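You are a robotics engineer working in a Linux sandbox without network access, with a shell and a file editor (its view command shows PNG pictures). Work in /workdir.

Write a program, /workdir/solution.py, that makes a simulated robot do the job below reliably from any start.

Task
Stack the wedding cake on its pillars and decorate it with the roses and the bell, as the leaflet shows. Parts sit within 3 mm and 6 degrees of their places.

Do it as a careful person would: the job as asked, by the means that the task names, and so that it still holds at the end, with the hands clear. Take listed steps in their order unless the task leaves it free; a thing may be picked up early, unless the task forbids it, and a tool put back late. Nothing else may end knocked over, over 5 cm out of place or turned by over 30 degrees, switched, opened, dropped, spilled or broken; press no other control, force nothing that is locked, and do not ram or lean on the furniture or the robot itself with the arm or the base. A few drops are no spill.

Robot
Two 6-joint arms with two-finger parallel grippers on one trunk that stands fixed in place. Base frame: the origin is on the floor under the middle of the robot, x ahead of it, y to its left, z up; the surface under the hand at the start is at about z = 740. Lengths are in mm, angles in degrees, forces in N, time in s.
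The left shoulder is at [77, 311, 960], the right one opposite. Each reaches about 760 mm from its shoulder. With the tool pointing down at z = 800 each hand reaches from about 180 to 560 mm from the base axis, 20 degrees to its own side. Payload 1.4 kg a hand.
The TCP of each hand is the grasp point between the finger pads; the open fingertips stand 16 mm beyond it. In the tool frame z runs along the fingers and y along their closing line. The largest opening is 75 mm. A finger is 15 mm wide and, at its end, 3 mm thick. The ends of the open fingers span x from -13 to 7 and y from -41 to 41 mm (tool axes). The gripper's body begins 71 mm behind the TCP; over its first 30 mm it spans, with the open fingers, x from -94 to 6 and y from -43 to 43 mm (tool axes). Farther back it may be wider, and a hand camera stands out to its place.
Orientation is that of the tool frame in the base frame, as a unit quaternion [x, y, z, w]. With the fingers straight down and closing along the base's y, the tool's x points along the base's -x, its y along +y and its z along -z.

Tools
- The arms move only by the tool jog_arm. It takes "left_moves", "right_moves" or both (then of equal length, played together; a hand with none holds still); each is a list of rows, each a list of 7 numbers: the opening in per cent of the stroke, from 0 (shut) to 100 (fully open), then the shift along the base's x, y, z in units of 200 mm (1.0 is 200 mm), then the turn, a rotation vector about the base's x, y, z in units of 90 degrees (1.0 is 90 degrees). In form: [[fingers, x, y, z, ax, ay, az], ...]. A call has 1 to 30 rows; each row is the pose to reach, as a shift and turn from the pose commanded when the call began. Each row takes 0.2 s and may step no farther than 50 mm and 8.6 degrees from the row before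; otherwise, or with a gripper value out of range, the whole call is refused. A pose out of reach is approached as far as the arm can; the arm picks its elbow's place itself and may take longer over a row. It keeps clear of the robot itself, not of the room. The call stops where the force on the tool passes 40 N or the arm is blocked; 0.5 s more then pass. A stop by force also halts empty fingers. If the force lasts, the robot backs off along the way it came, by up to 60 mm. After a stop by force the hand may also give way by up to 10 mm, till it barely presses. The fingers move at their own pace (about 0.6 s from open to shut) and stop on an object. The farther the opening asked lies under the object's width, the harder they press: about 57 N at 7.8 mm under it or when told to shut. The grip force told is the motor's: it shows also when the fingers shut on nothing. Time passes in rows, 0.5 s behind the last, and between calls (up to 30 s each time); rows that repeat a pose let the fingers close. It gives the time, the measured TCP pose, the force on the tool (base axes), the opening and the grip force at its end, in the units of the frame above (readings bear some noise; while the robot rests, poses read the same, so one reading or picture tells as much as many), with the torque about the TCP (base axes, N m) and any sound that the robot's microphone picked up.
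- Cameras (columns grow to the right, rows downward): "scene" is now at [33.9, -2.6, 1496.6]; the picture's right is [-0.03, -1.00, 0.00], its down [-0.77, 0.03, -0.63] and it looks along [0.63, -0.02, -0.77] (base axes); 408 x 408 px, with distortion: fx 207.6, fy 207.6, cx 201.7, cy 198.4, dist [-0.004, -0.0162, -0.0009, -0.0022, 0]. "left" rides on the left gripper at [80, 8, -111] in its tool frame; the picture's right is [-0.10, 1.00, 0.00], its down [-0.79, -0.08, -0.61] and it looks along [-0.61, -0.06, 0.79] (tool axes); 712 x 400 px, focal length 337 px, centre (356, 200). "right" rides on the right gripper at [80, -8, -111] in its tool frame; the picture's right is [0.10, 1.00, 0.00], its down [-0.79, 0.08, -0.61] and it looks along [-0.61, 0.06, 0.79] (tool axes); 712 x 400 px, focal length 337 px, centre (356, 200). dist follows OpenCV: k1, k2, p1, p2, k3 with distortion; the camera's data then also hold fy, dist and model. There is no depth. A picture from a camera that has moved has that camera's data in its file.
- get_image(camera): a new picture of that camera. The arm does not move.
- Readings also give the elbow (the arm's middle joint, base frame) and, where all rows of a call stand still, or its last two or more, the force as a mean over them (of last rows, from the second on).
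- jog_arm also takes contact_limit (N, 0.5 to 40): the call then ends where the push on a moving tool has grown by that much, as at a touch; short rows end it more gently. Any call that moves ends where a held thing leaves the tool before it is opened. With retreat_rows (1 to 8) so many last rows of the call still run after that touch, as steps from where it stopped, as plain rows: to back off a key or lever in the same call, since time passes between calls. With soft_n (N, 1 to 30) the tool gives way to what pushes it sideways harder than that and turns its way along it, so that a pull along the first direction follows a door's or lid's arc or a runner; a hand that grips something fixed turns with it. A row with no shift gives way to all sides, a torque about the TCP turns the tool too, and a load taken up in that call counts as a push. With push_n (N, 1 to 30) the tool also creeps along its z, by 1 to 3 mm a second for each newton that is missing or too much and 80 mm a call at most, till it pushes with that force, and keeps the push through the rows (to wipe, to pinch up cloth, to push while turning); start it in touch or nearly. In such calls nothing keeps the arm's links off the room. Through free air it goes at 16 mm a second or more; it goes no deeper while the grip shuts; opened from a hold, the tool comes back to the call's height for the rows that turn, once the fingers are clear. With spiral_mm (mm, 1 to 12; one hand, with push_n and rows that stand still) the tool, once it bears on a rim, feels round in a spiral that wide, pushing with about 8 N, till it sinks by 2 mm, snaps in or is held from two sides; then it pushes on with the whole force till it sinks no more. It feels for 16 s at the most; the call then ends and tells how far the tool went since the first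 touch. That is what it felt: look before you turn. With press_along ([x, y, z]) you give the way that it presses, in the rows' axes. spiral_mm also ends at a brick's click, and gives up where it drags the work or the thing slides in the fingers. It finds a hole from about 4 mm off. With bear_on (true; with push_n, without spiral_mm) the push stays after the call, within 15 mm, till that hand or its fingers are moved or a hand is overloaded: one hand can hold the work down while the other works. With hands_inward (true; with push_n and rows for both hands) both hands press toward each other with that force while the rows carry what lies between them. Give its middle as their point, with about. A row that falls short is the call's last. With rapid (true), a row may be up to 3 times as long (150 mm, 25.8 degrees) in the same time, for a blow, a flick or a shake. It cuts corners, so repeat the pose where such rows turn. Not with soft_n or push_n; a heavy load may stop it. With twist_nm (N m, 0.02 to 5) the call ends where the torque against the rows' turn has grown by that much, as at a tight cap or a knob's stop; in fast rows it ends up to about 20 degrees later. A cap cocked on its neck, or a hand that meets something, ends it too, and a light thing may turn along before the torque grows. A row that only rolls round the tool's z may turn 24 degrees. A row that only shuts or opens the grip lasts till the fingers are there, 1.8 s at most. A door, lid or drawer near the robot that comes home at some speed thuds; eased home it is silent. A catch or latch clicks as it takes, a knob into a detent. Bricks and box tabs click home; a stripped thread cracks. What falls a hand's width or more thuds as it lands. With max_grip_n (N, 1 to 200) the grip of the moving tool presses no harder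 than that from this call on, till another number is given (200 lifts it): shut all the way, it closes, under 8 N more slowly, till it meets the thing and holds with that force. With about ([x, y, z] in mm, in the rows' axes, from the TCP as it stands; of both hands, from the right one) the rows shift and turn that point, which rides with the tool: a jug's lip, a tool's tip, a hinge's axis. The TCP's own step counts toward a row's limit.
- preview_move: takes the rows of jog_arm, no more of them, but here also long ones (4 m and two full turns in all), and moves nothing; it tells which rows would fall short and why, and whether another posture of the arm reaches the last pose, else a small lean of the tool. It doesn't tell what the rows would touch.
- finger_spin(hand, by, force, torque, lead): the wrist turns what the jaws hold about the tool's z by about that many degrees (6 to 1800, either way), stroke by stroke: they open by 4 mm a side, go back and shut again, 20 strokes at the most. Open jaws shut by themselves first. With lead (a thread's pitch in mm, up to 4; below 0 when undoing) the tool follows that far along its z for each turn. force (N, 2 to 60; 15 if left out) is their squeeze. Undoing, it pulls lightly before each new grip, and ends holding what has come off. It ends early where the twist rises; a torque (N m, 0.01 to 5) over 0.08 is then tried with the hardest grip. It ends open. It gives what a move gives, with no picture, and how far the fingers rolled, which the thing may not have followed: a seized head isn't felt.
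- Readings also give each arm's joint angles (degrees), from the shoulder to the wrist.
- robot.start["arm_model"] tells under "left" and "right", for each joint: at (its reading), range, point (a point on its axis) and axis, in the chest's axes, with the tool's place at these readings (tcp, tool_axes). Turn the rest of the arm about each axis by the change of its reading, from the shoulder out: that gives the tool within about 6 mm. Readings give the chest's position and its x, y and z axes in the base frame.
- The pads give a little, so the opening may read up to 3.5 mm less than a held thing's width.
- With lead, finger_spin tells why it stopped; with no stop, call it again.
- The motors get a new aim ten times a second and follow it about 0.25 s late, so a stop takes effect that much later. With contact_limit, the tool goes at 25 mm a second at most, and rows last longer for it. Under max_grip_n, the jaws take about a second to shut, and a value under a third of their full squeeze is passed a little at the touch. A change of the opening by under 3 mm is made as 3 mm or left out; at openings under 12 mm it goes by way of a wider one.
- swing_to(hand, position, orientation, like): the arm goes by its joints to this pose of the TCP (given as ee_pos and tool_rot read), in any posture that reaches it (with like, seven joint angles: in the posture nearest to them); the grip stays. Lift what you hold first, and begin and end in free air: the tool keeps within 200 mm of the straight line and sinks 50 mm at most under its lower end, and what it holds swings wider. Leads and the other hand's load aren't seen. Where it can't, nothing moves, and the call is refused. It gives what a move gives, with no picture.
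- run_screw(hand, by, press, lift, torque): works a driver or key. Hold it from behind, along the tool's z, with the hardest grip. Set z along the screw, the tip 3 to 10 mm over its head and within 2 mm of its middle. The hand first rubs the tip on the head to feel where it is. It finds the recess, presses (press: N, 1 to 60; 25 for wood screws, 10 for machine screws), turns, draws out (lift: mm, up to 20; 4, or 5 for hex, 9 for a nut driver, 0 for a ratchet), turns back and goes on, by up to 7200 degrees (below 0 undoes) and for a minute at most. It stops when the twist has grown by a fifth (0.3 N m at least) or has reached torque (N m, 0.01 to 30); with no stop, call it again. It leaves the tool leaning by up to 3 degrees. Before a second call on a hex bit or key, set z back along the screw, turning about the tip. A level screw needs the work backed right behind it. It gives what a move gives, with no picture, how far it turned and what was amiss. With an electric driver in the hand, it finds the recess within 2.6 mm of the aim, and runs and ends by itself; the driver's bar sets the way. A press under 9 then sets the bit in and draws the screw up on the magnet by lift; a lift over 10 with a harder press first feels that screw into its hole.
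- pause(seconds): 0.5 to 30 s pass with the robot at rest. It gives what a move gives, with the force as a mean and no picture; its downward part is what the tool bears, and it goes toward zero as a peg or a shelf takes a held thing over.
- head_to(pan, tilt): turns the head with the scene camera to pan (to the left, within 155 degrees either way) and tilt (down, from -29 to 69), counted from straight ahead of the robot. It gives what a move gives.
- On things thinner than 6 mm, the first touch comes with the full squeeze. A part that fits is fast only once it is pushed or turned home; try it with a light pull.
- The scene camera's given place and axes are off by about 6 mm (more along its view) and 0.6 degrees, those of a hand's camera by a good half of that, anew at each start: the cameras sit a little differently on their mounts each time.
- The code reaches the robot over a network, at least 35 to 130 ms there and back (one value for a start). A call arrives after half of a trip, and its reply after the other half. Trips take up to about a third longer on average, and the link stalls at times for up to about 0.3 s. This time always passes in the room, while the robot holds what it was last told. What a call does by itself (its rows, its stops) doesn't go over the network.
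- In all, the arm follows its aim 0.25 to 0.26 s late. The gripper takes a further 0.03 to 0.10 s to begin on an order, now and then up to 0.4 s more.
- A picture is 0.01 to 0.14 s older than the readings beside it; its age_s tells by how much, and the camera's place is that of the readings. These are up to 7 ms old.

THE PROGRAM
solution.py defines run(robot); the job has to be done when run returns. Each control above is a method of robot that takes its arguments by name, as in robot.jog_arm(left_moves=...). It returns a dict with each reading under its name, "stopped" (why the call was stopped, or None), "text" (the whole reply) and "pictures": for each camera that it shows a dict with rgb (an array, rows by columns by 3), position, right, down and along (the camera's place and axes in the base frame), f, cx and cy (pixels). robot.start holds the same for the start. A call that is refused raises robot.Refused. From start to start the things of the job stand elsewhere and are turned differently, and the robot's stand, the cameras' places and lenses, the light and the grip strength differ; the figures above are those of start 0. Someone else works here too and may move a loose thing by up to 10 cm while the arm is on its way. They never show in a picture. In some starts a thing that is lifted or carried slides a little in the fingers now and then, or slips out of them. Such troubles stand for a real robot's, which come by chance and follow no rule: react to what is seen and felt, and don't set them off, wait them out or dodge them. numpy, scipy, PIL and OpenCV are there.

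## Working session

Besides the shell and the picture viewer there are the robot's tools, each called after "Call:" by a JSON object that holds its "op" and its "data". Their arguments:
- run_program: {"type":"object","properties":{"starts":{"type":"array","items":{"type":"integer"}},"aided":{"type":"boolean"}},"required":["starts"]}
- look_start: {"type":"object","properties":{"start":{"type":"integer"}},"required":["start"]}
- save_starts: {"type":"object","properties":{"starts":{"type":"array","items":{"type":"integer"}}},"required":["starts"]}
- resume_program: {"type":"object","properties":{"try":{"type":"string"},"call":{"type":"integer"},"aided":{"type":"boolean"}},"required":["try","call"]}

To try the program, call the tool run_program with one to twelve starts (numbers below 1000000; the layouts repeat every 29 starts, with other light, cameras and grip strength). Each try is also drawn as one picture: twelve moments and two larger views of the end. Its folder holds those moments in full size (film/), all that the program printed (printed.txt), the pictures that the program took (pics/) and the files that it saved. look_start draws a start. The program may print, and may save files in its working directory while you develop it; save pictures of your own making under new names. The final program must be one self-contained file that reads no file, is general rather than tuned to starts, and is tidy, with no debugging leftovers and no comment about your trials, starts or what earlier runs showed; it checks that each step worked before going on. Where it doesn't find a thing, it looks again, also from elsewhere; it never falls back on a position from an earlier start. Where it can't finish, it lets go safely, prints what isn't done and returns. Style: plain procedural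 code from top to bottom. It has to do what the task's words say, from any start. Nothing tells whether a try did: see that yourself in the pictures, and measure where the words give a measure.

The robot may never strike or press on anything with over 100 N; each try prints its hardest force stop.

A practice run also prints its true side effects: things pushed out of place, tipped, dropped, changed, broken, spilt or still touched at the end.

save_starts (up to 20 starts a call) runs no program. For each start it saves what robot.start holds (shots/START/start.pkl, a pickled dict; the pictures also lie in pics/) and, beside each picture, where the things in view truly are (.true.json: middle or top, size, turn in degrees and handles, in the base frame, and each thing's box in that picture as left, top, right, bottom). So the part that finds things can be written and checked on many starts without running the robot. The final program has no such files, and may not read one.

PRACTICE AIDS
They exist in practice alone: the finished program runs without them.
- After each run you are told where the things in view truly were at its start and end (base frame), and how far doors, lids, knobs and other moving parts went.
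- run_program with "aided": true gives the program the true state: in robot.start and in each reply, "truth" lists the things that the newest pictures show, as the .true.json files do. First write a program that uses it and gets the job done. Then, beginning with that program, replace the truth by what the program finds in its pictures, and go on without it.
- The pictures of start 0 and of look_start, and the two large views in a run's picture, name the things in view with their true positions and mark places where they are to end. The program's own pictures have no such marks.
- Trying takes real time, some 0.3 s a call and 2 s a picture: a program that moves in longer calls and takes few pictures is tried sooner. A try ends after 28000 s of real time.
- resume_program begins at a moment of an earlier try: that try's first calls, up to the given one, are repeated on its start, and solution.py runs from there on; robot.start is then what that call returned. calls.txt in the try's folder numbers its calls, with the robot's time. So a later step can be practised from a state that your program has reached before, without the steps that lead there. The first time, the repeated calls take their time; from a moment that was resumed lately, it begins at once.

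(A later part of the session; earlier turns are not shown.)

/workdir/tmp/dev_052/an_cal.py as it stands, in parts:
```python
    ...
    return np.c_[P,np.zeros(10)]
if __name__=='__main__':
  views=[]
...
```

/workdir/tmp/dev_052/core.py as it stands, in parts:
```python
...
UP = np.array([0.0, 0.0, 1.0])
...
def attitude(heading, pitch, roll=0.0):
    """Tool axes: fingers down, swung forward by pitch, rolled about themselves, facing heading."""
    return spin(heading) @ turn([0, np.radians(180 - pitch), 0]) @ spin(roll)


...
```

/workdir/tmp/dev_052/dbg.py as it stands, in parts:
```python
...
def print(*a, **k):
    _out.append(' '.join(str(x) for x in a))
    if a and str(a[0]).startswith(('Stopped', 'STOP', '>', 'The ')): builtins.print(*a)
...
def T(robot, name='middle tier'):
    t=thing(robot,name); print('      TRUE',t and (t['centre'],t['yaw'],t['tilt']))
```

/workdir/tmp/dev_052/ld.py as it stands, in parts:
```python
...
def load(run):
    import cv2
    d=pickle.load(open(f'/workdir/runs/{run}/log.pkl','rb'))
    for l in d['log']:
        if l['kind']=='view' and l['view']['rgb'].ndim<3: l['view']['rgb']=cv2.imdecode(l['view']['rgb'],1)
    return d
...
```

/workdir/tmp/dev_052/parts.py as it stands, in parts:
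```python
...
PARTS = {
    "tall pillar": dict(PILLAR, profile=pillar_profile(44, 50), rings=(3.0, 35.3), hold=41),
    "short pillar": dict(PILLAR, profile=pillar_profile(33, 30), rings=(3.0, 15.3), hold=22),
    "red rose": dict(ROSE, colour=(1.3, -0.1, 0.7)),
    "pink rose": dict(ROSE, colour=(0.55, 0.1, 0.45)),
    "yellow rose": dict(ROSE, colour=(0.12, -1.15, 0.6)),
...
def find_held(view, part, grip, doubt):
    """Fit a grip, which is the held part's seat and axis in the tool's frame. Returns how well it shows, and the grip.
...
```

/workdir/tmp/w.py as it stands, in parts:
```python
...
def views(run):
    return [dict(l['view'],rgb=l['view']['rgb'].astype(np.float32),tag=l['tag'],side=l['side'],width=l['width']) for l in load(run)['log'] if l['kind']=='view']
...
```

```bash
cd /workdir; cat dev/views.py; python3 dev/views.py 052_start68 2 1 'take_stock|look_at' 0 1; cut -c1-150 runs/052_start76/dbg.txt | grep -v '^  tiers' | head -150
```

```text
import sys; sys.path.insert(0,'/workdir/dev')
from ld import *
import cv2
# views.py run cols scale tagregex [first last] 
import re
run,cols,scale,rx=sys.argv[1],int(sys.argv[2]),float(sys.argv[3]),sys.argv[4]
V=[(i,l) for i,l in enumerate([l for l in load(run)['log'] if l['kind']=='view']) if re.search(rx,'%s %s'%(l['side'],l['tag']))]
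if len(sys.argv)>5: V=[v for v in V if int(sys.argv[5])<=v[0]<=int(sys.argv[6])]
ims=[]
for i,l in V:
    im=l['view']['rgb'][::-1,::-1,::-1].copy()
    im=cv2.resize(im,None,fx=scale,fy=scale,interpolation=cv2.INTER_CUBIC if scale>1 else cv2.INTER_AREA)
    cv2.putText(im,'%d %s %s'%(i,l['side'],l['tag']),(4,14),0,0.5,(255,0,0),1); ims.append(im)
while len(ims)%cols: ims.append(np.zeros_like(ims[0]))
cv2.imwrite('/workdir/tmp/m.png',np.vstack([np.hstack(ims[i:i+cols]) for i in range(0,len(ims),cols)]))
TEXT 2 
head {'bottom': array([392.55, -51.2 ]), 'middle': array([346.72, 227.99]), 'top': array([ 336.89, -267.42])}
cal [(0, 9), (0, 8), (0, 10), (0, 10), (0, 9), (1, 9), (1, 8), (1, 9), (1, 10), (1, 9)] 12.068837173403157 [390.7  -65.55  -1.39] 
 [ 0.3  -0.56  0.17  0.21  1.03 -2.08  0.    0.06  0.    0.3   0.66  0.4   0.11  0.1   0.09  0.07] [  84.77   -8.51 -113.79] 
 [-0.89  0.15 -0.34  1.07 -1.8   0.69  0.    0.05 -0.01  0.36  0.51  0.4   0.11 -0.06  0.03 -0.14] [  84.1     6.82 -113.13]
MARK prepared 30
survey {'bottom': array([392.55, -51.2 ]), 'middle': array([346.72, 227.99]), 'top': array([ 335.58, -266.55])}
  stock short pillar 0.82 [577. 250. 790.]
  stock short pillar 0.80 [593. 203. 790.]
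  stock short pillar 0.78 [609. 155. 790.]
  stock tall pillar 0.72 [643. 220. 790.]
  stock tall pillar 0.67 [626. 268. 790.]
  stock short pillar 0.64 [626. 107. 790.]
  stock tall pillar 0.61 [674. 125. 790.]
  stock tall pillar 0.56 [658. 172. 790.]
  seats [array([581., 251., 784.]), array([598., 202., 784.])]
plan tall pillar 1 room 2.5 hold 27 pitch 48 [8]
  stand 0.14 [685.8  123.14 783.59]
survey {'bottom': array([392.55, -51.2 ]), 'middle': array([346.72, 227.99]), 'top': array([ 335.8 , -266.59])}
  stock short pillar 0.85 [577. 251. 790.]
  stock short pillar 0.82 [610. 155. 790.]
  stock short pillar 0.82 [593. 203. 790.]
  stock tall pillar 0.70 [642. 220. 790.]
  stock tall pillar 0.68 [627. 268. 790.]
  stock short pillar 0.65 [625. 108. 790.]
  stock tall pillar 0.64 [659. 172. 790.]
  stock tall pillar 0.64 [674. 125. 790.]
  seats [array([581., 251., 784.]), array([615., 152., 784.])]
plan tall pillar 1 room 2.5 hold 27 pitch 48 [8]
  stand 0.21 [684.93 123.16 783.71]
  stand 0.39 [682.78 121.94 783.71]
  took 16.0 [18.07 -0.   17.  ]
  held 0.36 [17.58 -1.25 16.19] [-43.64   0.65 -37.13] (0.95, array([ 0.81, -2.56])) holes [0, 1, 2, 8, 9] [422.76 -98.67 817.32] 16.0
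  held 0.37 [17.35 -1.67 16.96] [-43.43   5.39 -36.99] (0.95, array([ 8.31, -1.56])) holes [1, 9] [423.01 -97.33 816.51] 16.0
  start [-0.15  2.55  4.28] touch [  0.77  -3.63 -13.55]
  rest [ 2.86 -7.85 16.9 ]
  check 0.20 [1.14 0.21 0.  ] False
plan tall pillar 2 room 2.5 hold 35 pitch 39 [-12]
  stand 0.48 [666.19 170.3  783.71]
  stand 0.56 [664.67 170.62 783.71]
  took 16.8 [19.36  0.   26.24]
  held 0.33 [17.97  0.87 25.12] [-37.5   -0.5  -43.32] (0.96, array([ 0.56, -3.19])) holes [0, 2, 7, 8, 9] [358.42 -97.53 817.95] 16.8
  held 0.38 [17.75  0.54 26.05] [-37.57  -1.03 -43.25] (0.96, array([ 0.56, -0.69])) holes [2, 8, 9] [358.19 -96.8  817.17] 16.8
  start [ 0.13 -0.34  6.28] touch [  0.25   0.11 -13.12]
  rest [ 0.13 -1.15  1.5 ]
  check 0.37 [0.06 0.03 0.  ] False
plan tall pillar 0 room 2.5 hold 39 pitch 36 [-32]
  stand 0.52 [647.61 218.63 783.71]
  stand 0.58 [647.15 218.44 783.71]
  took 16.4 [19.77 -0.   29.35]
  held 0.37 [19.58  0.24 29.18] [-35.19   0.3  -45.22] (0.95, array([ 1.31, -2.56])) holes [0, 7, 8] [424.91 -32.66 817.05] 16.4
  held 0.42 [19.38  0.04 29.92] [-35.26   0.12 -45.17] (0.96, array([-0.19, -0.56])) holes [0, 8] [424.28 -32.28 815.94] 16.4
  start [-0.71 -0.57  3.58] touch [  0.5    0.08 -14.84]
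  rest [ 0.74 -0.94  1.  ]
  check 0.18 [0.66 0.2  0.  ] False
plan tall pillar 3 room 2.5 hold 41 pitch 30 [-3]
  stand 0.59 [631.56 268.87 783.71]
  stand 0.69 [630.7  268.19 783.71]
  took 16.8 [19.03 -0.   33.09]
  held 0.41 [18.92  0.78 32.36] [-29.3   -1.05 -49.23] (0.97, array([ 0.31, -0.81])) holes [3, 4, 5, 6, 7, 8] [359.79 -32.5  817.69] 16.8
  held 0.42 [18.95  0.61 32.46] [-29.09  -0.72 -49.36] (0.93, array([-1.19,  0.31])) holes [3, 7, 8] [359.26 -31.88 816.79] 16.8
  start [-1.23  0.36  4.8 ] touch [  0.12   0.82 -14.21]
  rest [0.25 0.07 1.07]
  check 0.15 [0.14 0.52 0.  ] False
MARK tall 140
survey {'bottom': array([392.55, -51.2 ]), 'middle': array([346.66, 228.23]), 'top': array([ 336.89, -267.42])}
  stock red rose 0.83 [ 446. -285.  770.]
  stock yellow rose 0.82 [ 520. -323.  770.]
  stock yellow rose 0.81 [ 464. -341.  770.]
  stock red rose 0.77 [ 538. -381.  770.]
  stock pink rose 0.77 [ 503. -267.  770.]
  stock pink rose 0.76 [ 482. -399.  770.]
  stock bell 0.66 [ 501. -456.  770.]
  seats [array([ 446., -285.,  770.]), array([ 520., -323.,  770.])]
plan yellow rose 4 room 2.5 hold 17 pitch 6 [-3]
  stand 0.75 [ 520.62 -322.63  770.04]
  stand 0.76 [ 520.62 -322.63  770.04]
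  took 26.0 [ 0.68  0.   17.14]
  held 0.34 [ 0.03 -0.24 17.06] [ -4.16   1.6  -57.13] (0.99, array([-1.19,  1.44])) holes [4, 6] [378.65  13.7  816.68] 25.6
  held 0.29 [ 0.05 -0.07 17.14] [ -3.69   2.37 -57.13] (0.99, array([-0.56,  0.31])) holes [4, 5, 6] [378.23  13.17 816.55] 25.6
  start [-1.04 -0.13  2.67] touch [ -1.78   0.43 -14.13]
  rest [-0.32 -1.31  2.98]
  check 0.84 [-0.51  0.49  0.  ] False
plan pink rose 5 room 2.5 hold 17 pitch 6 [4]
  stand 0.74 [ 501.87 -266.61  770.04]
  stand 0.71 [ 502.53 -266.17  770.04]
  took 25.6 [-1.1  -0.   16.92]
  held 0.48 [-0.41  0.39 17.21] [ -6.51   0.44 -56.93] (0.84, array([-0.44,  0.94])) holes [5, 6, 7, 8, 9] [338.49  -5.05 816.34] 25.6
  held 0.32 [-0.7   0.52 17.08] [ -6.3    0.95 -56.94] (0.99, array([-0.31, -0.56])) holes [5, 6, 7] [338.92  -5.68 816.7 ] 25.6
  start [-0.92  1.47  2.61] touch [ -0.89  -0.59 -13.92]
  rest [ 1.68 -0.27  1.38]
  check 0.76 [-0.06  0.61  0.  ] False
plan red rose 6 room 2.5 hold 17 pitch 6 [-10]
  stand 0.79 [ 538.83 -380.11  770.04]
  stand 0.77 [ 539.34 -379.7   770.04]
  took 26.0 [-0.02 -0.   15.66]
  held 0.42 [ 0.34  0.44 15.84] [ -5.79   0.83 -57.  ] (1.0, array([-0.44,  0.44])) holes [6, 7, 8, 9] [314.66 -42.23 816.87] 26.0
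  held 0.37 [ 0.3   0.43 15.8 ] [ -5.95   1.33 -56.97] (0.97, array([-0.31,  0.31])) holes [6, 7, 8, 9] [314.52 -42.52 816.74] 26.0
  start [-1.71 -0.53  3.82] touch [ -1.18   0.7  -12.39]
  rest [-1.4  -0.12  5.89]
  check 0.85 [0.03 0.83 0.  ] False
plan red rose 7 room 2.5 hold 17 pitch 6 [2]
  stand 0.76 [ 444.53 -284.22  770.04]
  stand 0.77 [ 444.55 -284.92  770.04]
  took 25.6 [-0.95 -0.   17.64]
  held 0.53 [-1.31  0.19 17.55] [ -5.1    1.44 -57.05] (0.99, array([-1.56,  1.06])) holes [7, 8, 9] [313.77 -86.23 816.85] 25.6
  held 0.30 [-1.22  0.3  17.59] [ -5.16   2.3  -57.02] (0.98, array([-1.19,  0.31])) holes [7, 8, 9] [312.91 -85.43 816.55] 25.6
  start [-1.01  0.13  3.99] touch [ -1.12  -0.54 -14.11]
  rest [-1.37 -0.43  2.48]
  check 0.84 [0.26 0.12 0.  ] False
plan pink rose 8 room 2.5 hold 17 pitch 6 [-1]
  stand 0.70 [ 481.65 -398.83  770.04]
  stand 0.68 [ 481.8  -398.7   770.04]
  took 25.2 [ 0.54  0.   16.69]
  held 0.53 [ 0.51  0.16 16.7 ] [ -5.86   0.67 -57.  ] (0.99, array([-0.56, -0.06])) holes [8, 9] [ 336.03 -123.97  816.73] 25.2
  held 0.33 [ 0.56  0.17 16.76] [ -5.66   0.89 -57.01] (0.99, array([0.44, 1.06])) holes [8, 9] [ 335.7  -124.27  816.81] 25.2
  start [-0.82 -0.36  4.2 ] touch [ -1.18   0.2  -13.11]
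  rest [ 0.04 -1.27  1.32]
  check 0.68 [0.34 0.64 0.  ] False
plan yellow rose 9 room 2.5 hold 17 pitch 6 [-6]
  stand 0.78 [ 463.63 -341.92  770.04]
  stand 0.72 [ 463.47 -341.53  770.04]
  took 26.0 [ 0.53 -0.   17.69]
  held 0.52 [ 0.39  0.37 17.64] [ -5.67   0.8  -57.01] (0.99, array([-0.81, -0.31])) holes [9] [ 375.15 -143.97  816.82] 26.0
  held 0.39 [ 0.43  0.43 17.65] [ -5.77   1.29 -56.99] (0.99, array([-0.31, -0.44])) holes [9] [ 374.46 -143.97  816.81] 26.0
  start [-1.15 -0.33  4.49] touch [  0.22   0.43 -13.33]
  rest [-0.1   0.36  1.37]
  check 0.79 [1.18 0.26 0.  ] False
MARK roses 288
find middle [0, 1, 2, 3] [338.9  215.44 805.76] 33.1
find middle [0, 1, 2, 3] [338.45 215.16 805.46] 33.1
find middle [0, 1, 2, 3] [338.53 213.6  806.31] 33.2
find middle [0, 1, 2, 3] [338.5  213.75 806.48] 33.1
cradle (np.float64(6.0), array([-78.,  70.]), np.float64(-34.370710903387106), np.float64(10.0))
hover True [array([337.17, 217.08, 804.15]), array([338.79, 213.03, 806.71])]
  bear [-1.7  0.1 -0.9] [-0.4  0.2  0.1] gap 8.6 lag [2, 4]
  bear [-0.7 -0.8  1.8] [ 0.2 -0.1  0.1] gap 8.7 lag [3, 5]
  bear [ 1.4 -0.5  1.6] [ 0.7 -0.  -0.2] gap 1.6 lag [3, 4]
  bear [ 0.6 -0.1  2.2] [-0.1  0.1 -0.2] gap 0.3 lag [10, 19]
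  bear [3.6 0.8 1.9] [ 0.5 -0.5 -0.6] gap -0.7 lag [12, 38]
  bear [ 0.7 -0.4  1.3] [-0.5 -0.1 -0.3] gap -0.9 lag [12, 33]
  bear [ 0.2 -1.3  0.3] [ 0.3 -0.1  0.3] gap 0.4 lag [19, 26]
  rings 0.096 [-0.15 -0.54 -2.87 -0.23] [0.071, 0.079, 0.12, 0.115]
  rings 0.061 [ 0.    1.59 -0.26 -0.46] [0.082, 0.046, 0.035, 0.078]
  bear [-0.3 -0.4 -0.6] [ 0.1 -0.5  0.6] gap 0.5 lag [17, 27]
  bear [-0.4 -0.3 -0.5] [-0.2  0.3  0.2] gap 0.2 lag [16, 27]
  bear [0.5 0.7 0.1] [0.1 0.2 0.3] gap 0.5 lag [17, 26]
  bear [0.4 0.2 0.1] [ 0.4 -0.2 -0.2] gap 0.8 lag [16, 27]
  bear [1.  0.3 2.8] [ 0.  -0.1 -0.1] gap 0.5 lag [16, 24]
  bear [0.6 0.3 2. ] [-0.2  0.  -0.2] gap 0.6 lag [14, 12]Traceback (most recent call last):
  File "/workdir/dev/views.py", line 15, in <module>
    cv2.imwrite('/workdir/tmp/m.png',np.vstack([np.hstack(ims[i:i+cols]) for i in range(0,len(ims),cols)]))
                                     ~~~~~~~~~^^^^^^^^^^^^^^^^^^^^^^^^^^^^^^^^^^^^^^^^^^^^^^^^^^^^^^^^^^^^
    return _nx.concatenate(arrs, 0, dtype=dtype, casting=casting)
           ~~~~~~~~~~~~~~~^^^^^^^^^^^^^^^^^^^^^^^^^^^^^^^^^^^^^^^
ValueError: need at least one array to concatenate
```

```bash
cd /workdir; cat dev/parts.py
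```

```text
# ---------------------------------------------------------------- round parts in pictures

def pillar_profile(spike, height):
    return [(-spike, 1.0), (7 - spike, 3.6), (0, 3.6), (0, 9.4), (3, 9.4), (3, 7),
            (height - 15, 7), (height - 15, 9.4), (height, 9.4)]


# A profile lists heights over the part's seat with its radius there, from the stem's tip up; rings are the heights of
# gold rings. Rack and spacing give its rack's top and the distance of the holes there. It is gripped at the height
# hold, pad behind the TCP, with at least this pitch and with this force; the fingers then stand width apart.
ROSE_PROFILE = [(-22, 0.5), (-18, 2.1), (0, 2.1), (0, 7.6), (8, 10.6), (17, 12.8), (21, 8.5)]
BELL_PROFILE = [(-22, 0.5), (-18, 2.1), (0, 2.1), (0, 17), (3, 16), (10, 12.2), (22, 10.4), (28, 8),
                (31, 3), (33, 3), (36, 4.2), (39, 2)]
GREEN = (-0.27, -0.53, 0.4)
WOOD = (0.3, -0.55, 0.55)
PILLAR = {"colour": "white", "rack": 790, "spacing": 52, "width": 18.5, "pad": 0, "pitch": 6, "force": 30}
ROSE = {"profile": ROSE_PROFILE, "rings": (), "stem": GREEN, "rack": 770, "spacing": 60,
        "width": 27, "hold": 17, "pad": 3, "pitch": 6, "force": 20}
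PARTS = {
    "tall pillar": dict(PILLAR, profile=pillar_profile(44, 50), rings=(3.0, 35.3), hold=41),
    "short pillar": dict(PILLAR, profile=pillar_profile(33, 30), rings=(3.0, 15.3), hold=22),
    "red rose": dict(ROSE, colour=(1.3, -0.1, 0.7)),
    "pink rose": dict(ROSE, colour=(0.55, 0.1, 0.45)),
    "yellow rose": dict(ROSE, colour=(0.12, -1.15, 0.6)),
    "bell": dict(ROSE, profile=BELL_PROFILE, colour=(0.3, -1.15, 0.6), stem=None, width=23, hold=19, pad=10, pitch=33),
}


def lengths_of(part):
    """How far a part reaches below its seat and above it."""
    return -part["profile"][0][0], part["profile"][-1][0]


def likeness(view, colour):
    """How well each pixel fits a colour: white, gold, or one given by redness, blueness and spread."""
    rgb = view["rgb"] / view["white"]
    if colour == "white":
        return np.clip((3 * rgb[..., 2] - 2 * rgb[..., 1]) / 170, -0.2, 1.3)
    if colour == "gold":
        return np.clip(1.5 * np.log((rgb[..., :2].min(2) + 30) / (rgb[..., 2] + 30)), 0, 1.3)
    logs = np.log(cv2.GaussianBlur(rgb, (0, 0), 0.7) + 8)
    redness, blueness = np.minimum(logs[..., 0] - logs[..., 1], 1.3), np.maximum(logs[..., 2] - logs[..., 1], -1.15)
    near = 1 - np.hypot(redness - colour[0], blueness - colour[1]) / colour[2]
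    return np.clip(1.5 * near, 0, 1) * np.clip((rgb.max(2) - 25) / 30, 0, 1)


def edges(image, blur=4):
    return cv2.GaussianBlur(image, (0, 0), 0.7) - cv2.GaussianBlur(image, (0, 0), blur)


def outline(view, part, seat, axis):
    """Polygons in the picture that cover the part's stem, its body and its gold rings."""
    side = np.cross(axis, view["at"] - seat)
    side /= norm(side)
    angles = np.linspace(0, 2 * np.pi, 24, endpoint=False)
    circle = np.outer(np.cos(angles), side) + np.outer(np.sin(angles), np.cross(side, axis))
    count = len(part["profile"])
    sizes = np.array(part["profile"] + [(height + edge, 9.9) for height in part["rings"] for edge in (0.9, -0.9)])
    circles = project(view, seat + sizes[:, :1, None] * axis + sizes[:, 1:, None] * circle).astype(np.float32)
    hulls = [cv2.convexHull(np.vstack(circles[k:k + 2]))[:, 0] for k in range(count - 1)]
    rings = [np.vstack([circles[k, :13], circles[k + 1, 12::-1]]) for k in range(count, len(circles), 2)]
    mouth = [project(view, seat + part["profile"][-1][0] * axis + 6 * circle)] if rings else []
    return {"stem": hulls[:2], "body": hulls[3:], "rings": rings, "mouth": mouth}


def stencil(filled, cut, corner, size):
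    """A smooth mask of some polygons less others, for a window of the picture."""
    canvas = np.zeros((size[1] * 4, size[0] * 4), np.uint8)
    for polygons, value in ((filled, 255), (cut, 0)):
        for polygon in polygons:
            cv2.fillPoly(canvas, [np.round((polygon - corner + 0.375) * 64).astype(np.int32)], value, shift=4)
    return cv2.resize(canvas, tuple(size), interpolation=cv2.INTER_AREA).astype(np.float32) / 255


def frame(polygons, margin):
    points = np.vstack(polygons)
    corner = np.floor(points.min(0)).astype(int) - margin
    return corner, np.ceil(points.max(0)).astype(int) + margin - corner


def crop(image, corner, size):
    shift = np.float32([[1, 0, -corner[0]], [0, 1, -corner[1]]])
    return cv2.warpAffine(image, shift, tuple(size), flags=cv2.INTER_NEAREST)


def slide(marks, filled, cut, reach, blur):
    """How well a stencil fits a picture's marks at each shift up to reach (pixels)."""
    corner, size = frame(filled, 3 * blur)
    shape = stencil(filled, cut, corner, size)
    piece = crop(marks, corner - reach, size + 2 * reach)
    return cv2.matchTemplate(piece, shape, cv2.TM_CCORR) / (shape * edges(shape, blur)).sum()


def peak(scores):
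    """The best score, and its shift from the middle."""
    _, score, _, (x, y) = cv2.minMaxLoc(cv2.resize(scores, None, fx=8, fy=8, interpolation=cv2.INTER_CUBIC))
    return score, (np.array([x, y]) + 0.5) / 8 - len(scores) / 2


def marks_of(view, colour, blur):
    """A picture's edges in one colour, worked out once."""
    key = ("marks", colour, blur)
    if key not in view:
        view[key] = edges(likeness(view, colour), blur)
    return view[key]


def features(view, part, seat, axis, reach):
    """Heights along the part of what shows best on it, each with its scores for shifts up to reach."""
    shape, (stem, top) = outline(view, part, seat, axis), lengths_of(part)
    if part["rings"]:
        gold = marks_of(view, "gold", 2)
        return [(height, slide(gold, [ring], [], reach, 2)) for height, ring in zip(part["rings"], shape["rings"])]
    found = [(top / 2, slide(marks_of(view, part["colour"], 4), shape["body"], [], reach, 4))]
    if part["stem"]:
        found.append((-stem / 2, slide(marks_of(view, part["stem"], 4), shape["stem"], shape["body"], reach, 4)))
    return found


def find_standing(view, part, seat, reach):
    """Look for an upright part within reach (mm) of a place. Returns how well it shows, and its place."""
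    middle, marks = UP * lengths_of(part)[1] / 2, marks_of(view, part["colour"], 4)
    for distance in (reach, 3):
        pixels = int(distance * view["f"] / norm(seat - view["at"])) + 2
        shape = outline(view, part, seat, UP)
        score, step = peak(slide(marks, shape["body"], shape["rings"] + shape["mouth"], pixels, 4))
        seat = on_level(view, project(view, seat + middle) + step, seat[2] + middle[2]) - middle
    return score, seat


def find_held(view, part, grip, doubt):
    """Fit a grip, which is the held part's seat and axis in the tool's frame. Returns how well it shows, and the grip.

    The part's distance from the camera may change by about doubt (mm).
    """
    place, rot = view["tool"]
    tip = part["profile"][0][0]
    sight = grip[0] + tip * grip[1] - rot.T @ (view["at"] - place)
    sight /= norm(sight)
    across = np.array([[sight[2], 0, -sight[0]], [0, 1, 0], sight])

    def posed(x):
        swing = turn(np.radians([x[3], x[4], 0]))
        return swing @ grip[0] + x[:3] @ across, swing @ grip[1]

    def pixel(x, height):
        seat, axis = posed(x)
        return project(view, place + rot @ (seat + height * axis))

    def fitted(x, seen):
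        return least_squares(lambda x: np.r_[np.ravel([(pixel(x, height) - at) / error for height, at, error in seen]),
                                             x / [2, 2, doubt, 2.5, 2.5]], x).x

    x, error = np.zeros(5), 0.4 if part["rings"] else 2.5
    found = features(view, part, place + rot @ grip[0], rot @ grip[1], 28)
    _, step = peak(sum(cv2.GaussianBlur(cv2.dilate(scores, np.ones((9, 1))), (0, 0), 1) for _, scores in found))
    x = fitted(x, [(height, pixel(x, height) + step, error) for height, _ in found])
    for reach in (7, 3):
        seat, axis = posed(x)
        found = features(view, part, place + rot @ seat, rot @ axis, reach)
        peaks = [(height, *peak(scores)) for height, scores in found]
        seen = [(height, pixel(x, height) + step, error) for height, _, step in peaks]
        x = fitted(x, seen)
    seat, axis = posed(x)
    shape = outline(view, part, place + rot @ seat, rot @ axis)
    corner, size = np.round(pixel(x, tip)).astype(int) - [11, 6], np.array([23, 22 if part["rings"] else 14])
    piece = crop(view["rgb"][..., 2], corner - 8, size + 16)
    point = cv2.GaussianBlur(stencil(shape["stem"], [], corner, size), (0, 0), 0.8)
    fit, step = peak(-cv2.matchTemplate(piece, point, cv2.TM_CCOEFF_NORMED))
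    view["tipfit"] = (round(fit, 2), step)  #D
    if fit > 0.85 and np.abs(step).max() < 7.5:
        x = fitted(x, seen + [(tip, pixel(x, tip) + step, 0.3)])
    return min(score for _, score, _ in peaks), posed(x)


def arc(view, centre, radius, span, count):
    """Points of a level circle about centre, on the side that faces the camera."""
    toward = view["at"] - centre
    angles = np.arctan2(toward[1], toward[0]) + np.radians(np.linspace(-span, span, count))
    return centre + radius * np.c_[np.cos(angles), np.sin(angles), 0 * angles]


def sample(view, marks, points):
    return float(cv2.remap(marks, project(view, points)[None].astype(np.float32), None, cv2.INTER_LINEAR).mean())


def search(view, layers, origin, spans):
    """The shift and yaw about origin, within spans, that bring points onto their marks. Layers are (marks, points).

    Returns the mean of the marks there, and that shift and yaw.
    """
    best, grid = np.zeros(4), np.mgrid[[slice(-1, 1.01, 0.2 if span else 3) for span in spans]].reshape(4, -1).T * spans
    while True:
        step = 0.2 * np.abs(grid[:, :2]).max() * view["f"] / norm(origin - view["at"])
        tried, total = best + grid, 0
        for marks, points in layers:
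            local = points - origin
            flat = (local[:, 0] + 1j * local[:, 1]) * np.exp(1j * np.radians(tried[:, 3:]))
            moved = np.dstack([flat.real, flat.imag, 0 * flat.real + local[:, 2]]) + origin + tried[:, None, :3]
            wide = cv2.GaussianBlur(cv2.dilate(marks, np.ones((int(step / 3) * 2 + 1,) * 2)), (0, 0), 0.1 + step / 4)
            total += cv2.remap(wide, project(view, moved).astype(np.float32), None, cv2.INTER_LINEAR).mean(1)
        best, grid = tried[total.argmax()], grid * 0.4
        if step < 0.3:
            return total.max() / len(layers), best
```

```bash
cd /workdir; python3 - <<'E'
exec(open('/workdir/tmp/w.py').read())
for run in ('052_start68','052_start76'):
    V=views(run); print([(i,v['tag']) for i,v in enumerate(V) if v['tag'] in('look_at','take_stock')][:30]); print([(i,v['tag']) for i,v in enumerate(V)][10:24])
E
python3 dev/views.py 052_start76 2 1 'take|plant|stands' 11 19
```

```text
[(10, 'look_at'), (11, 'take_stock'), (32, 'look_at'), (33, 'take_stock'), (66, 'look_at'), (67, 'look_at'), (68, 'look_at'), (69, 'look_at'), (74, 'look_at'), (75, 'look_at'), (91, 'look_at'), (92, 'take_stock'), (93, 'look_at'), (94, 'take_stock'), (95, 'look_at'), (96, 'take_stock'), (97, 'look_at'), (98, 'take_stock'), (104, 'look_at'), (105, 'look_at'), (106, 'look_at'), (107, 'look_at')]
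[(10, 'look_at'), (11, 'take_stock'), (12, 'take'), (13, 'take'), (14, 'plant'), (15, 'plant'), (16, 'stands'), (17, 'take'), (18, 'take'), (19, 'plant'), (20, 'plant'), (21, 'stands'), (22, 'take'), (23, 'take')]
[(10, 'look_at'), (11, 'take_stock'), (13, 'look_at'), (14, 'take_stock'), (35, 'look_at'), (36, 'take_stock'), (67, 'look_at'), (68, 'look_at'), (69, 'look_at'), (70, 'look_at'), (75, 'look_at'), (76, 'look_at'), (97, 'look_at'), (98, 'look_at'), (99, 'look_at'), (100, 'look_at')]
[(10, 'look_at'), (11, 'take_stock'), (12, 'take'), (13, 'look_at'), (14, 'take_stock'), (15, 'take'), (16, 'take'), (17, 'plant'), (18, 'plant'), (19, 'stands'), (20, 'take'), (21, 'take'), (22, 'plant'), (23, 'plant')]
```

View /workdir/tmp/m.png

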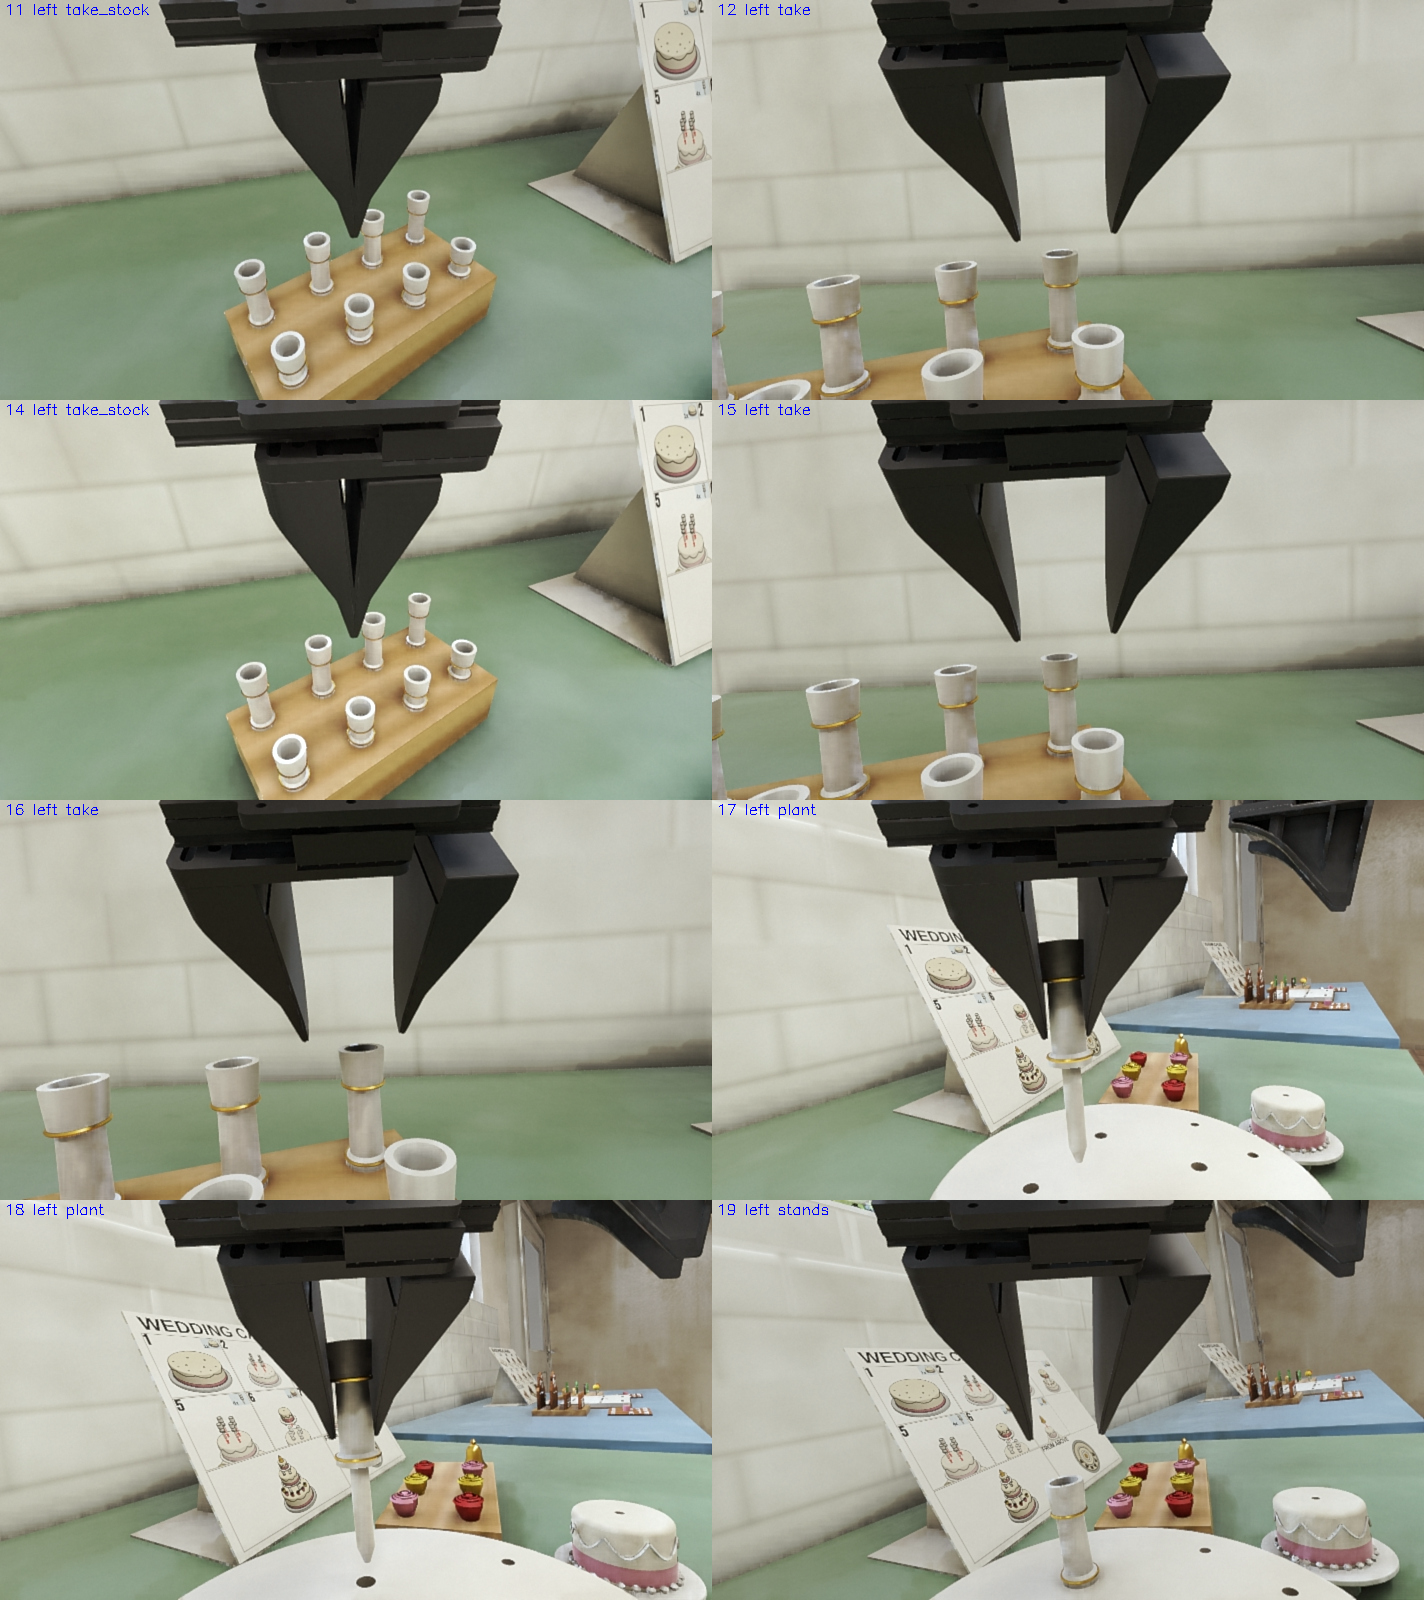

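```bash
cd /workdir; cat > tmp/st.py <<'E'
import re,glob,numpy as np,collections
np.set_printoptions(suppress=True,linewidth=200,precision=2)
num=lambda s:[float(x) for x in re.findall(r'-?\d+\.?\d*',s)]
H=collections.defaultdict(list); S=collections.defaultdict(list); Rr=collections.defaultdict(list);C=collections.defaultdict(list)
for f in sorted(glob.glob('runs/04[89]*/dbg.txt')+glob.glob('runs/05[02]*/dbg.txt')):
    name=None;n=0;run=f.split('/')[1]
    for l in open(f):
        if l.startswith('plan'): name=' '.join(l.split()[1:3]) if 'bell' not in l else 'bell'; name='rose' if 'rose' in name else name; n=0; h=0; pl=l.strip()
        elif l.startswith('  stand'): S[name,n].append((num(l)[0],run,pl)); n+=1
        elif l.startswith('  held'):
            v=num(l.split('holes')[0]); H[name].append((v[0],v[2],v[5],v[7],v[8],v[9],h,run,pl)); h+=1
        elif l.startswith('  rest'): Rr[name].append((num(l)[2],run,pl))
        elif l.startswith('  check'): C[name].append((num(l)[0],run,pl))
for k,v in sorted(S.items()): print(k,len(v),[(a,b[4:]) for a,b,c in sorted(v)[:6]])
for k,v in H.items():
    a=np.array([x[:6] for x in v]); print(k,len(v),'mean',a.mean(0),'sd',a.std(0),'min',a.min(0),'max',a.max(0))
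    print('   tip rejected',np.mean((a[:,3]<=.85)|(np.abs(a[:,4:6]).max(1)>=7.5)))
    if 'pillar' in k:
        for x in v:
            if abs(x[2])>2.5 or max(abs(x[4]),abs(x[5]))>5: print('     ',x)
for k,v in Rr.items(): print('rest',k,[(a,b[4:]) for a,b,c in sorted(v)[-6:]])
for k,v in C.items(): print('check',k,[(a,b[4:]) for a,b,c in sorted(v)[:6]])
E
python3 tmp/st.py; python3 dev/views.py 052_start68 2 1 'take_stock|look_at' 91 98
```

```text
('bell', 0) 23 [(0.5, 'start41'), (0.55, 'start61'), (0.57, 'start69'), (0.59, 'start76'), (0.6, 'start68'), (0.61, 'start44')]
('bell', 1) 23 [(0.5, 'start41'), (0.53, 'start69'), (0.55, 'start68'), (0.57, 'start61'), (0.59, 'start59'), (0.59, 'start76')]
('rose', 0) 150 [(0.35, 'start34'), (0.36, 'start34'), (0.38, 'start34'), (0.39, 'start34'), (0.46, 'start34'), (0.46, 'start34')]
('rose', 1) 150 [(0.39, 'start34'), (0.4, 'start34'), (0.44, 'start34'), (0.45, 'start34'), (0.45, 'start34'), (0.45, 'start34')]
('short pillar', 0) 96 [(0.33, 'start68'), (0.35, 'start33'), (0.45, 'start33'), (0.45, 'start69'), (0.46, 'start43'), (0.46, 'start76')]
('short pillar', 1) 96 [(0.31, 'start68'), (0.42, 'start69'), (0.49, 'start33'), (0.5, 'start43'), (0.5, 'start68'), (0.51, 'start68')]
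('tall pillar', 0) 101 [(0.14, 'start76'), (0.21, 'start76'), (0.32, 'start34'), (0.34, 'start68'), (0.36, 'start34'), (0.44, 'start33')]
('tall pillar', 1) 100 [(0.33, 'start68'), (0.39, 'start76'), (0.43, 'start71'), (0.44, 'start34'), (0.45, 'start64'), (0.46, 'start35')]
tall pillar 205 mean [ 0.42 -0.03 -0.2   0.93 -0.1  -2.  ] sd [0.11 0.78 1.08 0.05 1.53 1.12] min [ 0.1  -2.04 -4.77  0.62 -8.31 -6.44] max [0.68 1.73 5.39 0.99 8.31 1.06]
   tip rejected 0.07317073170731707
      (0.21, 0.34, -1.96, 0.91, -2.44, -5.31, 0, '048_start34', 'plan tall pillar 1 room 2.5 hold 23 pitch 45 [-5]')
      (0.22, 0.01, -2.65, 0.9, -6.31, -1.56, 1, '048_start34', 'plan tall pillar 1 room 2.5 hold 23 pitch 45 [-5]')
      (0.19, 0.17, -2.02, 0.9, -7.19, -6.44, 0, '050_start34', 'plan tall pillar 1 room 2.5 hold 23 pitch 45 [-5]')
      (0.2, 1.1, -4.77, 0.89, -8.31, -2.31, 1, '050_start34', 'plan tall pillar 1 room 2.5 hold 23 pitch 45 [-5]')
      (0.33, -1.09, 0.46, 0.96, -0.19, -5.06, 0, '052_start62', 'plan tall pillar 1 room 2.5 hold 23 pitch 42 [-23]')
      (0.37, -1.67, 5.39, 0.95, 8.31, -1.56, 1, '052_start76', 'plan tall pillar 1 room 2.5 hold 27 pitch 48 [8]')
rose 316 mean [ 0.48 -0.12  0.72  0.95 -0.29 -0.02] sd [0.09 0.42 0.93 0.09 1.24 1.51] min [ 0.25 -1.65 -2.43  0.53 -8.31 -8.31] max [0.72 1.35 5.28 1.   8.31 8.31]
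   tip rejected 0.06962025316455696
short pillar 194 mean [ 0.47  0.02 -0.21  0.91 -0.08 -1.91] sd [0.09 0.36 0.74 0.07 0.91 0.8 ] min [ 0.23 -0.98 -2.9   0.66 -4.31 -5.69] max [0.7  1.33 2.21 0.99 2.81 0.19]
   tip rejected 0.17525773195876287
      (0.31, 1.33, -2.9, 0.97, 2.81, -2.31, 0, '048_start46', 'plan short pillar 3 room 2.5 hold 22 pitch 30 [-10]')
      (0.34, 0.19, -0.62, 0.98, -0.81, -5.19, 0, '050_start44', 'plan short pillar 0 room 2.5 hold 22 pitch 33 [-8]')
      (0.52, -0.41, -0.5, 0.68, -4.31, -5.69, 1, '052_start69', 'plan short pillar 3 room 2.5 hold 22 pitch 33 [-2]')
bell 51 mean [ 0.42 -0.63 -0.38  0.94  0.75 -1.16] sd [0.06 0.41 0.91 0.04 2.   1.03] min [ 0.32 -1.69 -2.02  0.78 -5.81 -3.44] max [0.56 0.24 2.49 0.99 3.81 1.31]
   tip rejected 0.0392156862745098
rest tall pillar [(7.27, 'start34'), (7.69, 'start37'), (11.03, 'start62'), (11.14, 'start34'), (13.24, 'start69'), (16.9, 'start76')]
rest rose [(5.37, 'start69'), (5.54, 'start37'), (5.71, 'start48'), (5.89, 'start76'), (6.42, 'start34'), (8.44, 'start48')]
rest short pillar [(4.13, 'start43'), (4.19, 'start76'), (5.68, 'start71'), (5.81, 'start33'), (6.23, 'start62'), (6.46, 'start33')]
rest bell [(1.96, 'start61'), (2.02, 'start43'), (2.15, 'start70'), (2.59, 'start59'), (2.6, 'start69'), (2.64, 'start46')]
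check tall pillar [(0.14, 'start61'), (0.15, 'start36'), (0.15, 'start76'), (0.16, 'start44'), (0.18, 'start76'), (0.19, 'start44')]
check rose [(0.34, 'start34'), (0.34, 'start34'), (0.35, 'start34'), (0.37, 'start34'), (0.49, 'start34'), (0.49, 'start34')]
check short pillar [(0.18, 'start68'), (0.2, 'start46'), (0.22, 'start46'), (0.23, 'start44'), (0.24, 'start69'), (0.25, 'start44')]
check bell [(0.42, 'start41'), (0.46, 'start61'), (0.5, 'start76'), (0.51, 'start38'), (0.52, 'start33'), (0.52, 'start70')]
```

View /workdir/tmp/m.png

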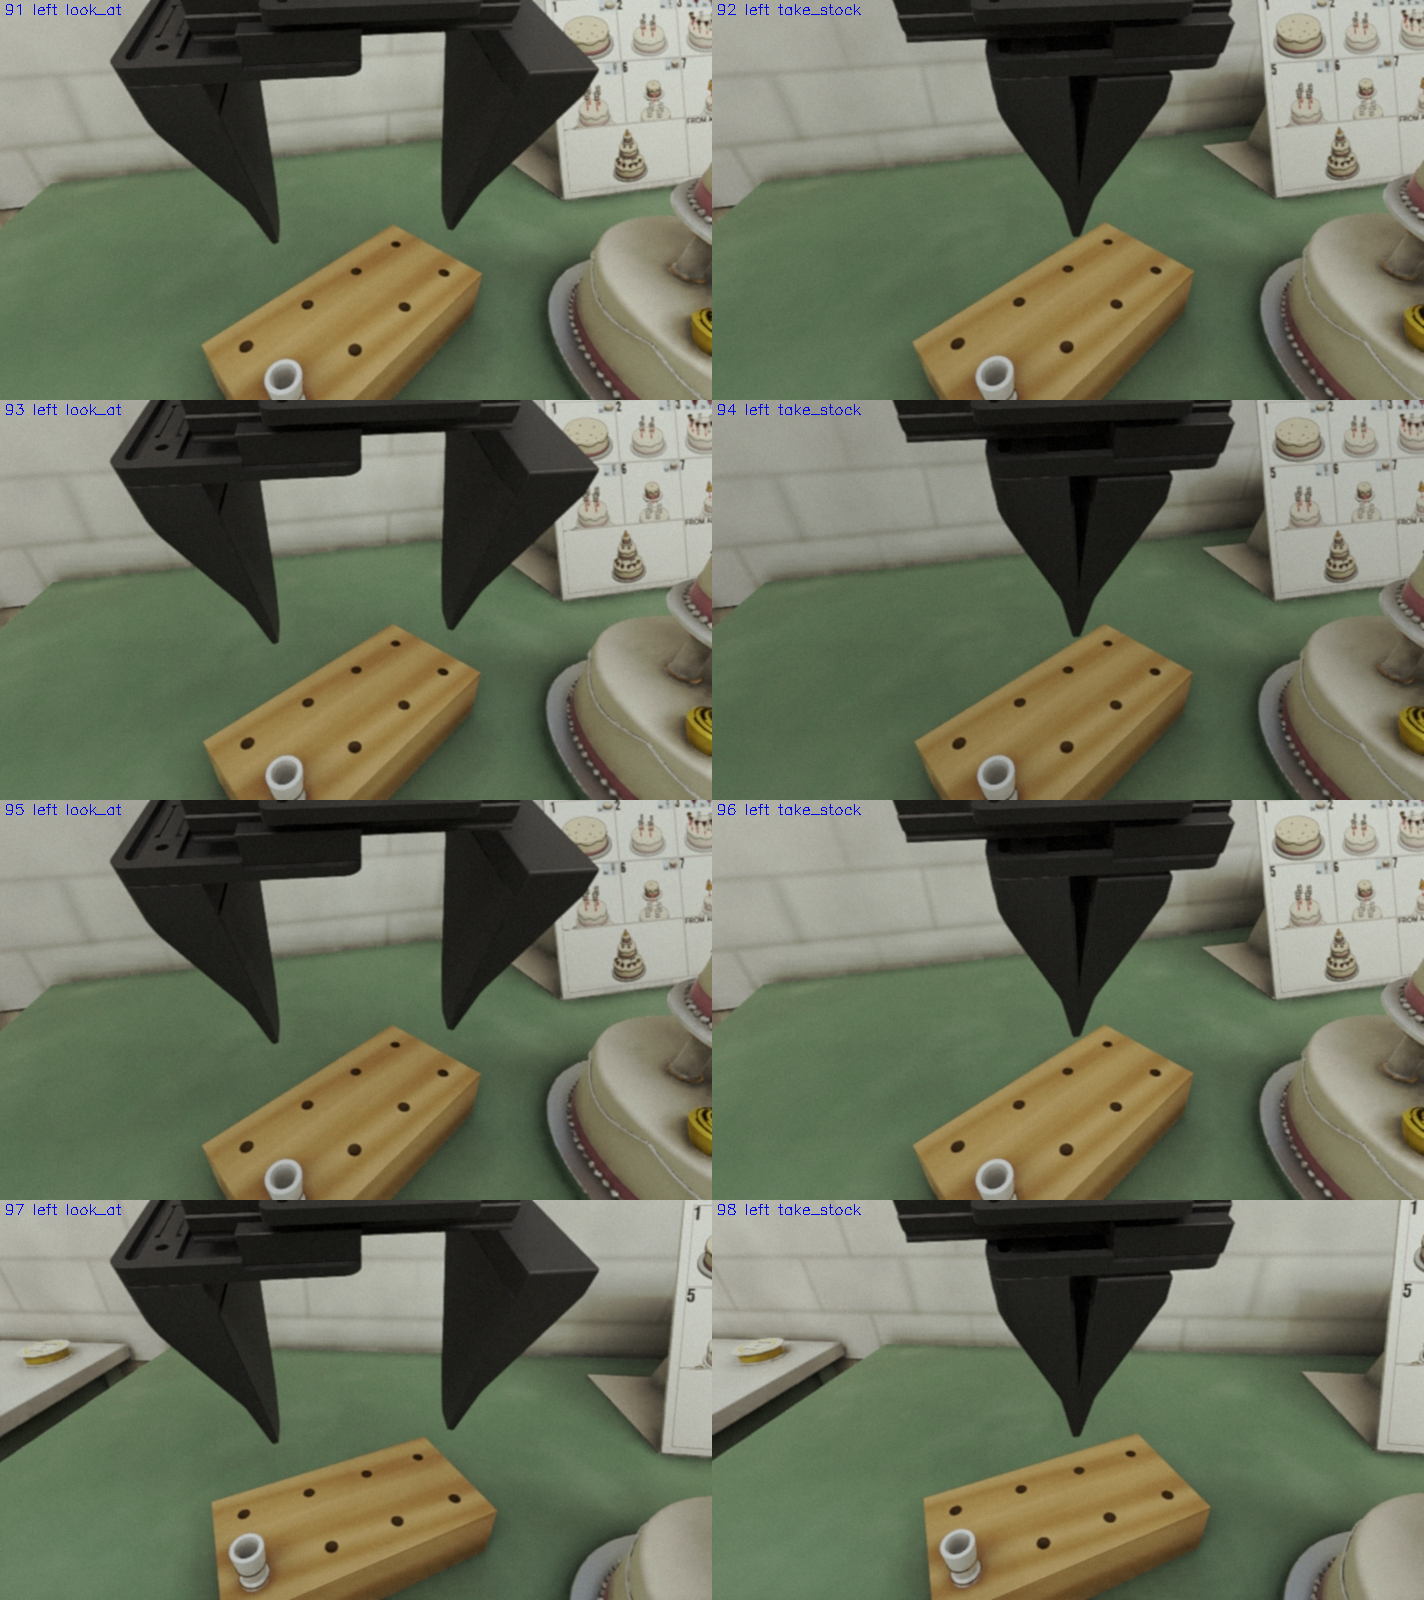

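```bash
cd /workdir; cat > tmp/hf_make.py <<'E'
exec(open('/workdir/tmp/w.py').read())
import re,glob,pickle
num=lambda s:[float(x) for x in re.findall(r'-?\d+\.?\d*',s)]
out=[]
for f in sorted(glob.glob('runs/048*/dbg.txt')+glob.glob('runs/05[02]*/dbg.txt')):
    run=f.split('/')[1]; LV=[l['view'] for l in load(run)['log'] if l['kind']=='view' and l['tag']=='plant']; i=0; cur=None
    for l in open(f):
        if l.startswith('plan'):
            name=' '.join(l.split()[1:3]) if 'bell' not in l else 'bell'; pitch=num(l.split('pitch')[1])[0]; pl=l.strip()
        elif l.startswith('  took'):
            g=np.array(num(l)[1:4]); cur=dict(run=run,name=name,plan=pl,grip=(g,attitude(0,pitch).T@UP),views=[]); out.append(cur)
        elif l.startswith('  held'):
            v=LV[i]; i+=1; cur['views'].append(v)
    assert i==len(LV),(run,i,len(LV))
out=[o for o in out if 'pillar' in o['name'] and len(o['views'])>=2]
pickle.dump(out,open('tmp/held.pkl','wb')); print(len(out))
E
python3 tmp/hf_make.py
cat > tmp/hf.py <<'E'
exec(open('/workdir/tmp/w.py').read())
import pickle,inspect
D=pickle.load(open('tmp/held.pkl','rb'))
src=open('dev/parts.py').read(); src=src[src.index('def find_held'):src.index('def arc')]
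def test(label,*subs):
    s=src
    for a,b in subs:
        assert a in s,a; s=s.replace(a,b)
    exec(s,globals()); rows=[]
    for o in D:
        part=PARTS[o['name']]; g=o['grip']; r=[]
        for v in o['views'][:2]:
            v=dict(v,rgb=v['rgb'].astype(np.float32)); sc,g=find_held(v,part,g,3)
            tip=g[0]+part['profile'][0][0]*g[1]; r+=[tip[1],g[1][1]*57.3,v['tipfit'][0],v['tipfit'][1][0]]
        rows.append(r)
    a=np.array(rows); d=a[:,4]-a[:,0]
    print(label,'dtip sd %.2f'%d.std(),'max',np.sort(abs(d))[-5:],'axis sd',a[:,[1,5]].std(0),'max',np.sort(abs(a[:,5]))[-5:],'tipstep sd',a[:,[3,7]].std(0),'max',np.sort(abs(a[:,7]))[-4:],flush=True)
    return a
if __name__=='__main__':
    test('now')
    test('aniso1',('0.4 if part["rings"] else 2.5','np.array([1.0, 0.4]) if part["rings"] else 2.5'),('[2, 2, doubt, 2.5, 2.5]','[2, 2, doubt, 1.0, 2.5]'))
    test('aniso1.5',('0.4 if part["rings"] else 2.5','np.array([1.5, 0.4]) if part["rings"] else 2.5'),('[2, 2, doubt, 2.5, 2.5]','[2, 2, doubt, 1.0, 2.5]'))
    test('aniso1.5b',('0.4 if part["rings"] else 2.5','np.array([1.5, 0.4]) if part["rings"] else 2.5'),('[2, 2, doubt, 2.5, 2.5]','[2, 1, doubt, 1.0, 2.5]'))
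E
time python3 tmp/hf.py
```

```text
196
now dtip sd 0.57 max [0.76 0.9  3.8  4.08 4.69] axis sd [0.9  0.97] max [2.03 2.22 2.26 2.4  6.08] tipstep sd [1.25 1.39] max [4.31 5.44 8.31 8.31]
aniso1 dtip sd 0.13 max [0.32 0.33 0.35 0.4  0.55] axis sd [0.76 0.83] max [2.04 2.13 2.25 2.25 2.4 ] tipstep sd [1.25 0.6 ] max [1.44 1.69 1.69 3.56]
aniso1.5 dtip sd 0.14 max [0.32 0.33 0.34 0.53 0.57] axis sd [0.69 0.79] max [1.81 1.97 2.09 2.1  2.19] tipstep sd [1.5  0.65] max [1.69 1.69 2.06 3.94]
aniso1.5b dtip sd 0.13 max [0.32 0.32 0.38 0.43 0.55] axis sd [0.71 0.79] max [1.85 1.86 1.92 2.13 2.25] tipstep sd [1.5  0.59] max [1.44 1.56 1.56 3.81]
real	1m19.622s
user	1m13.771s
sys	0m6.007s
```

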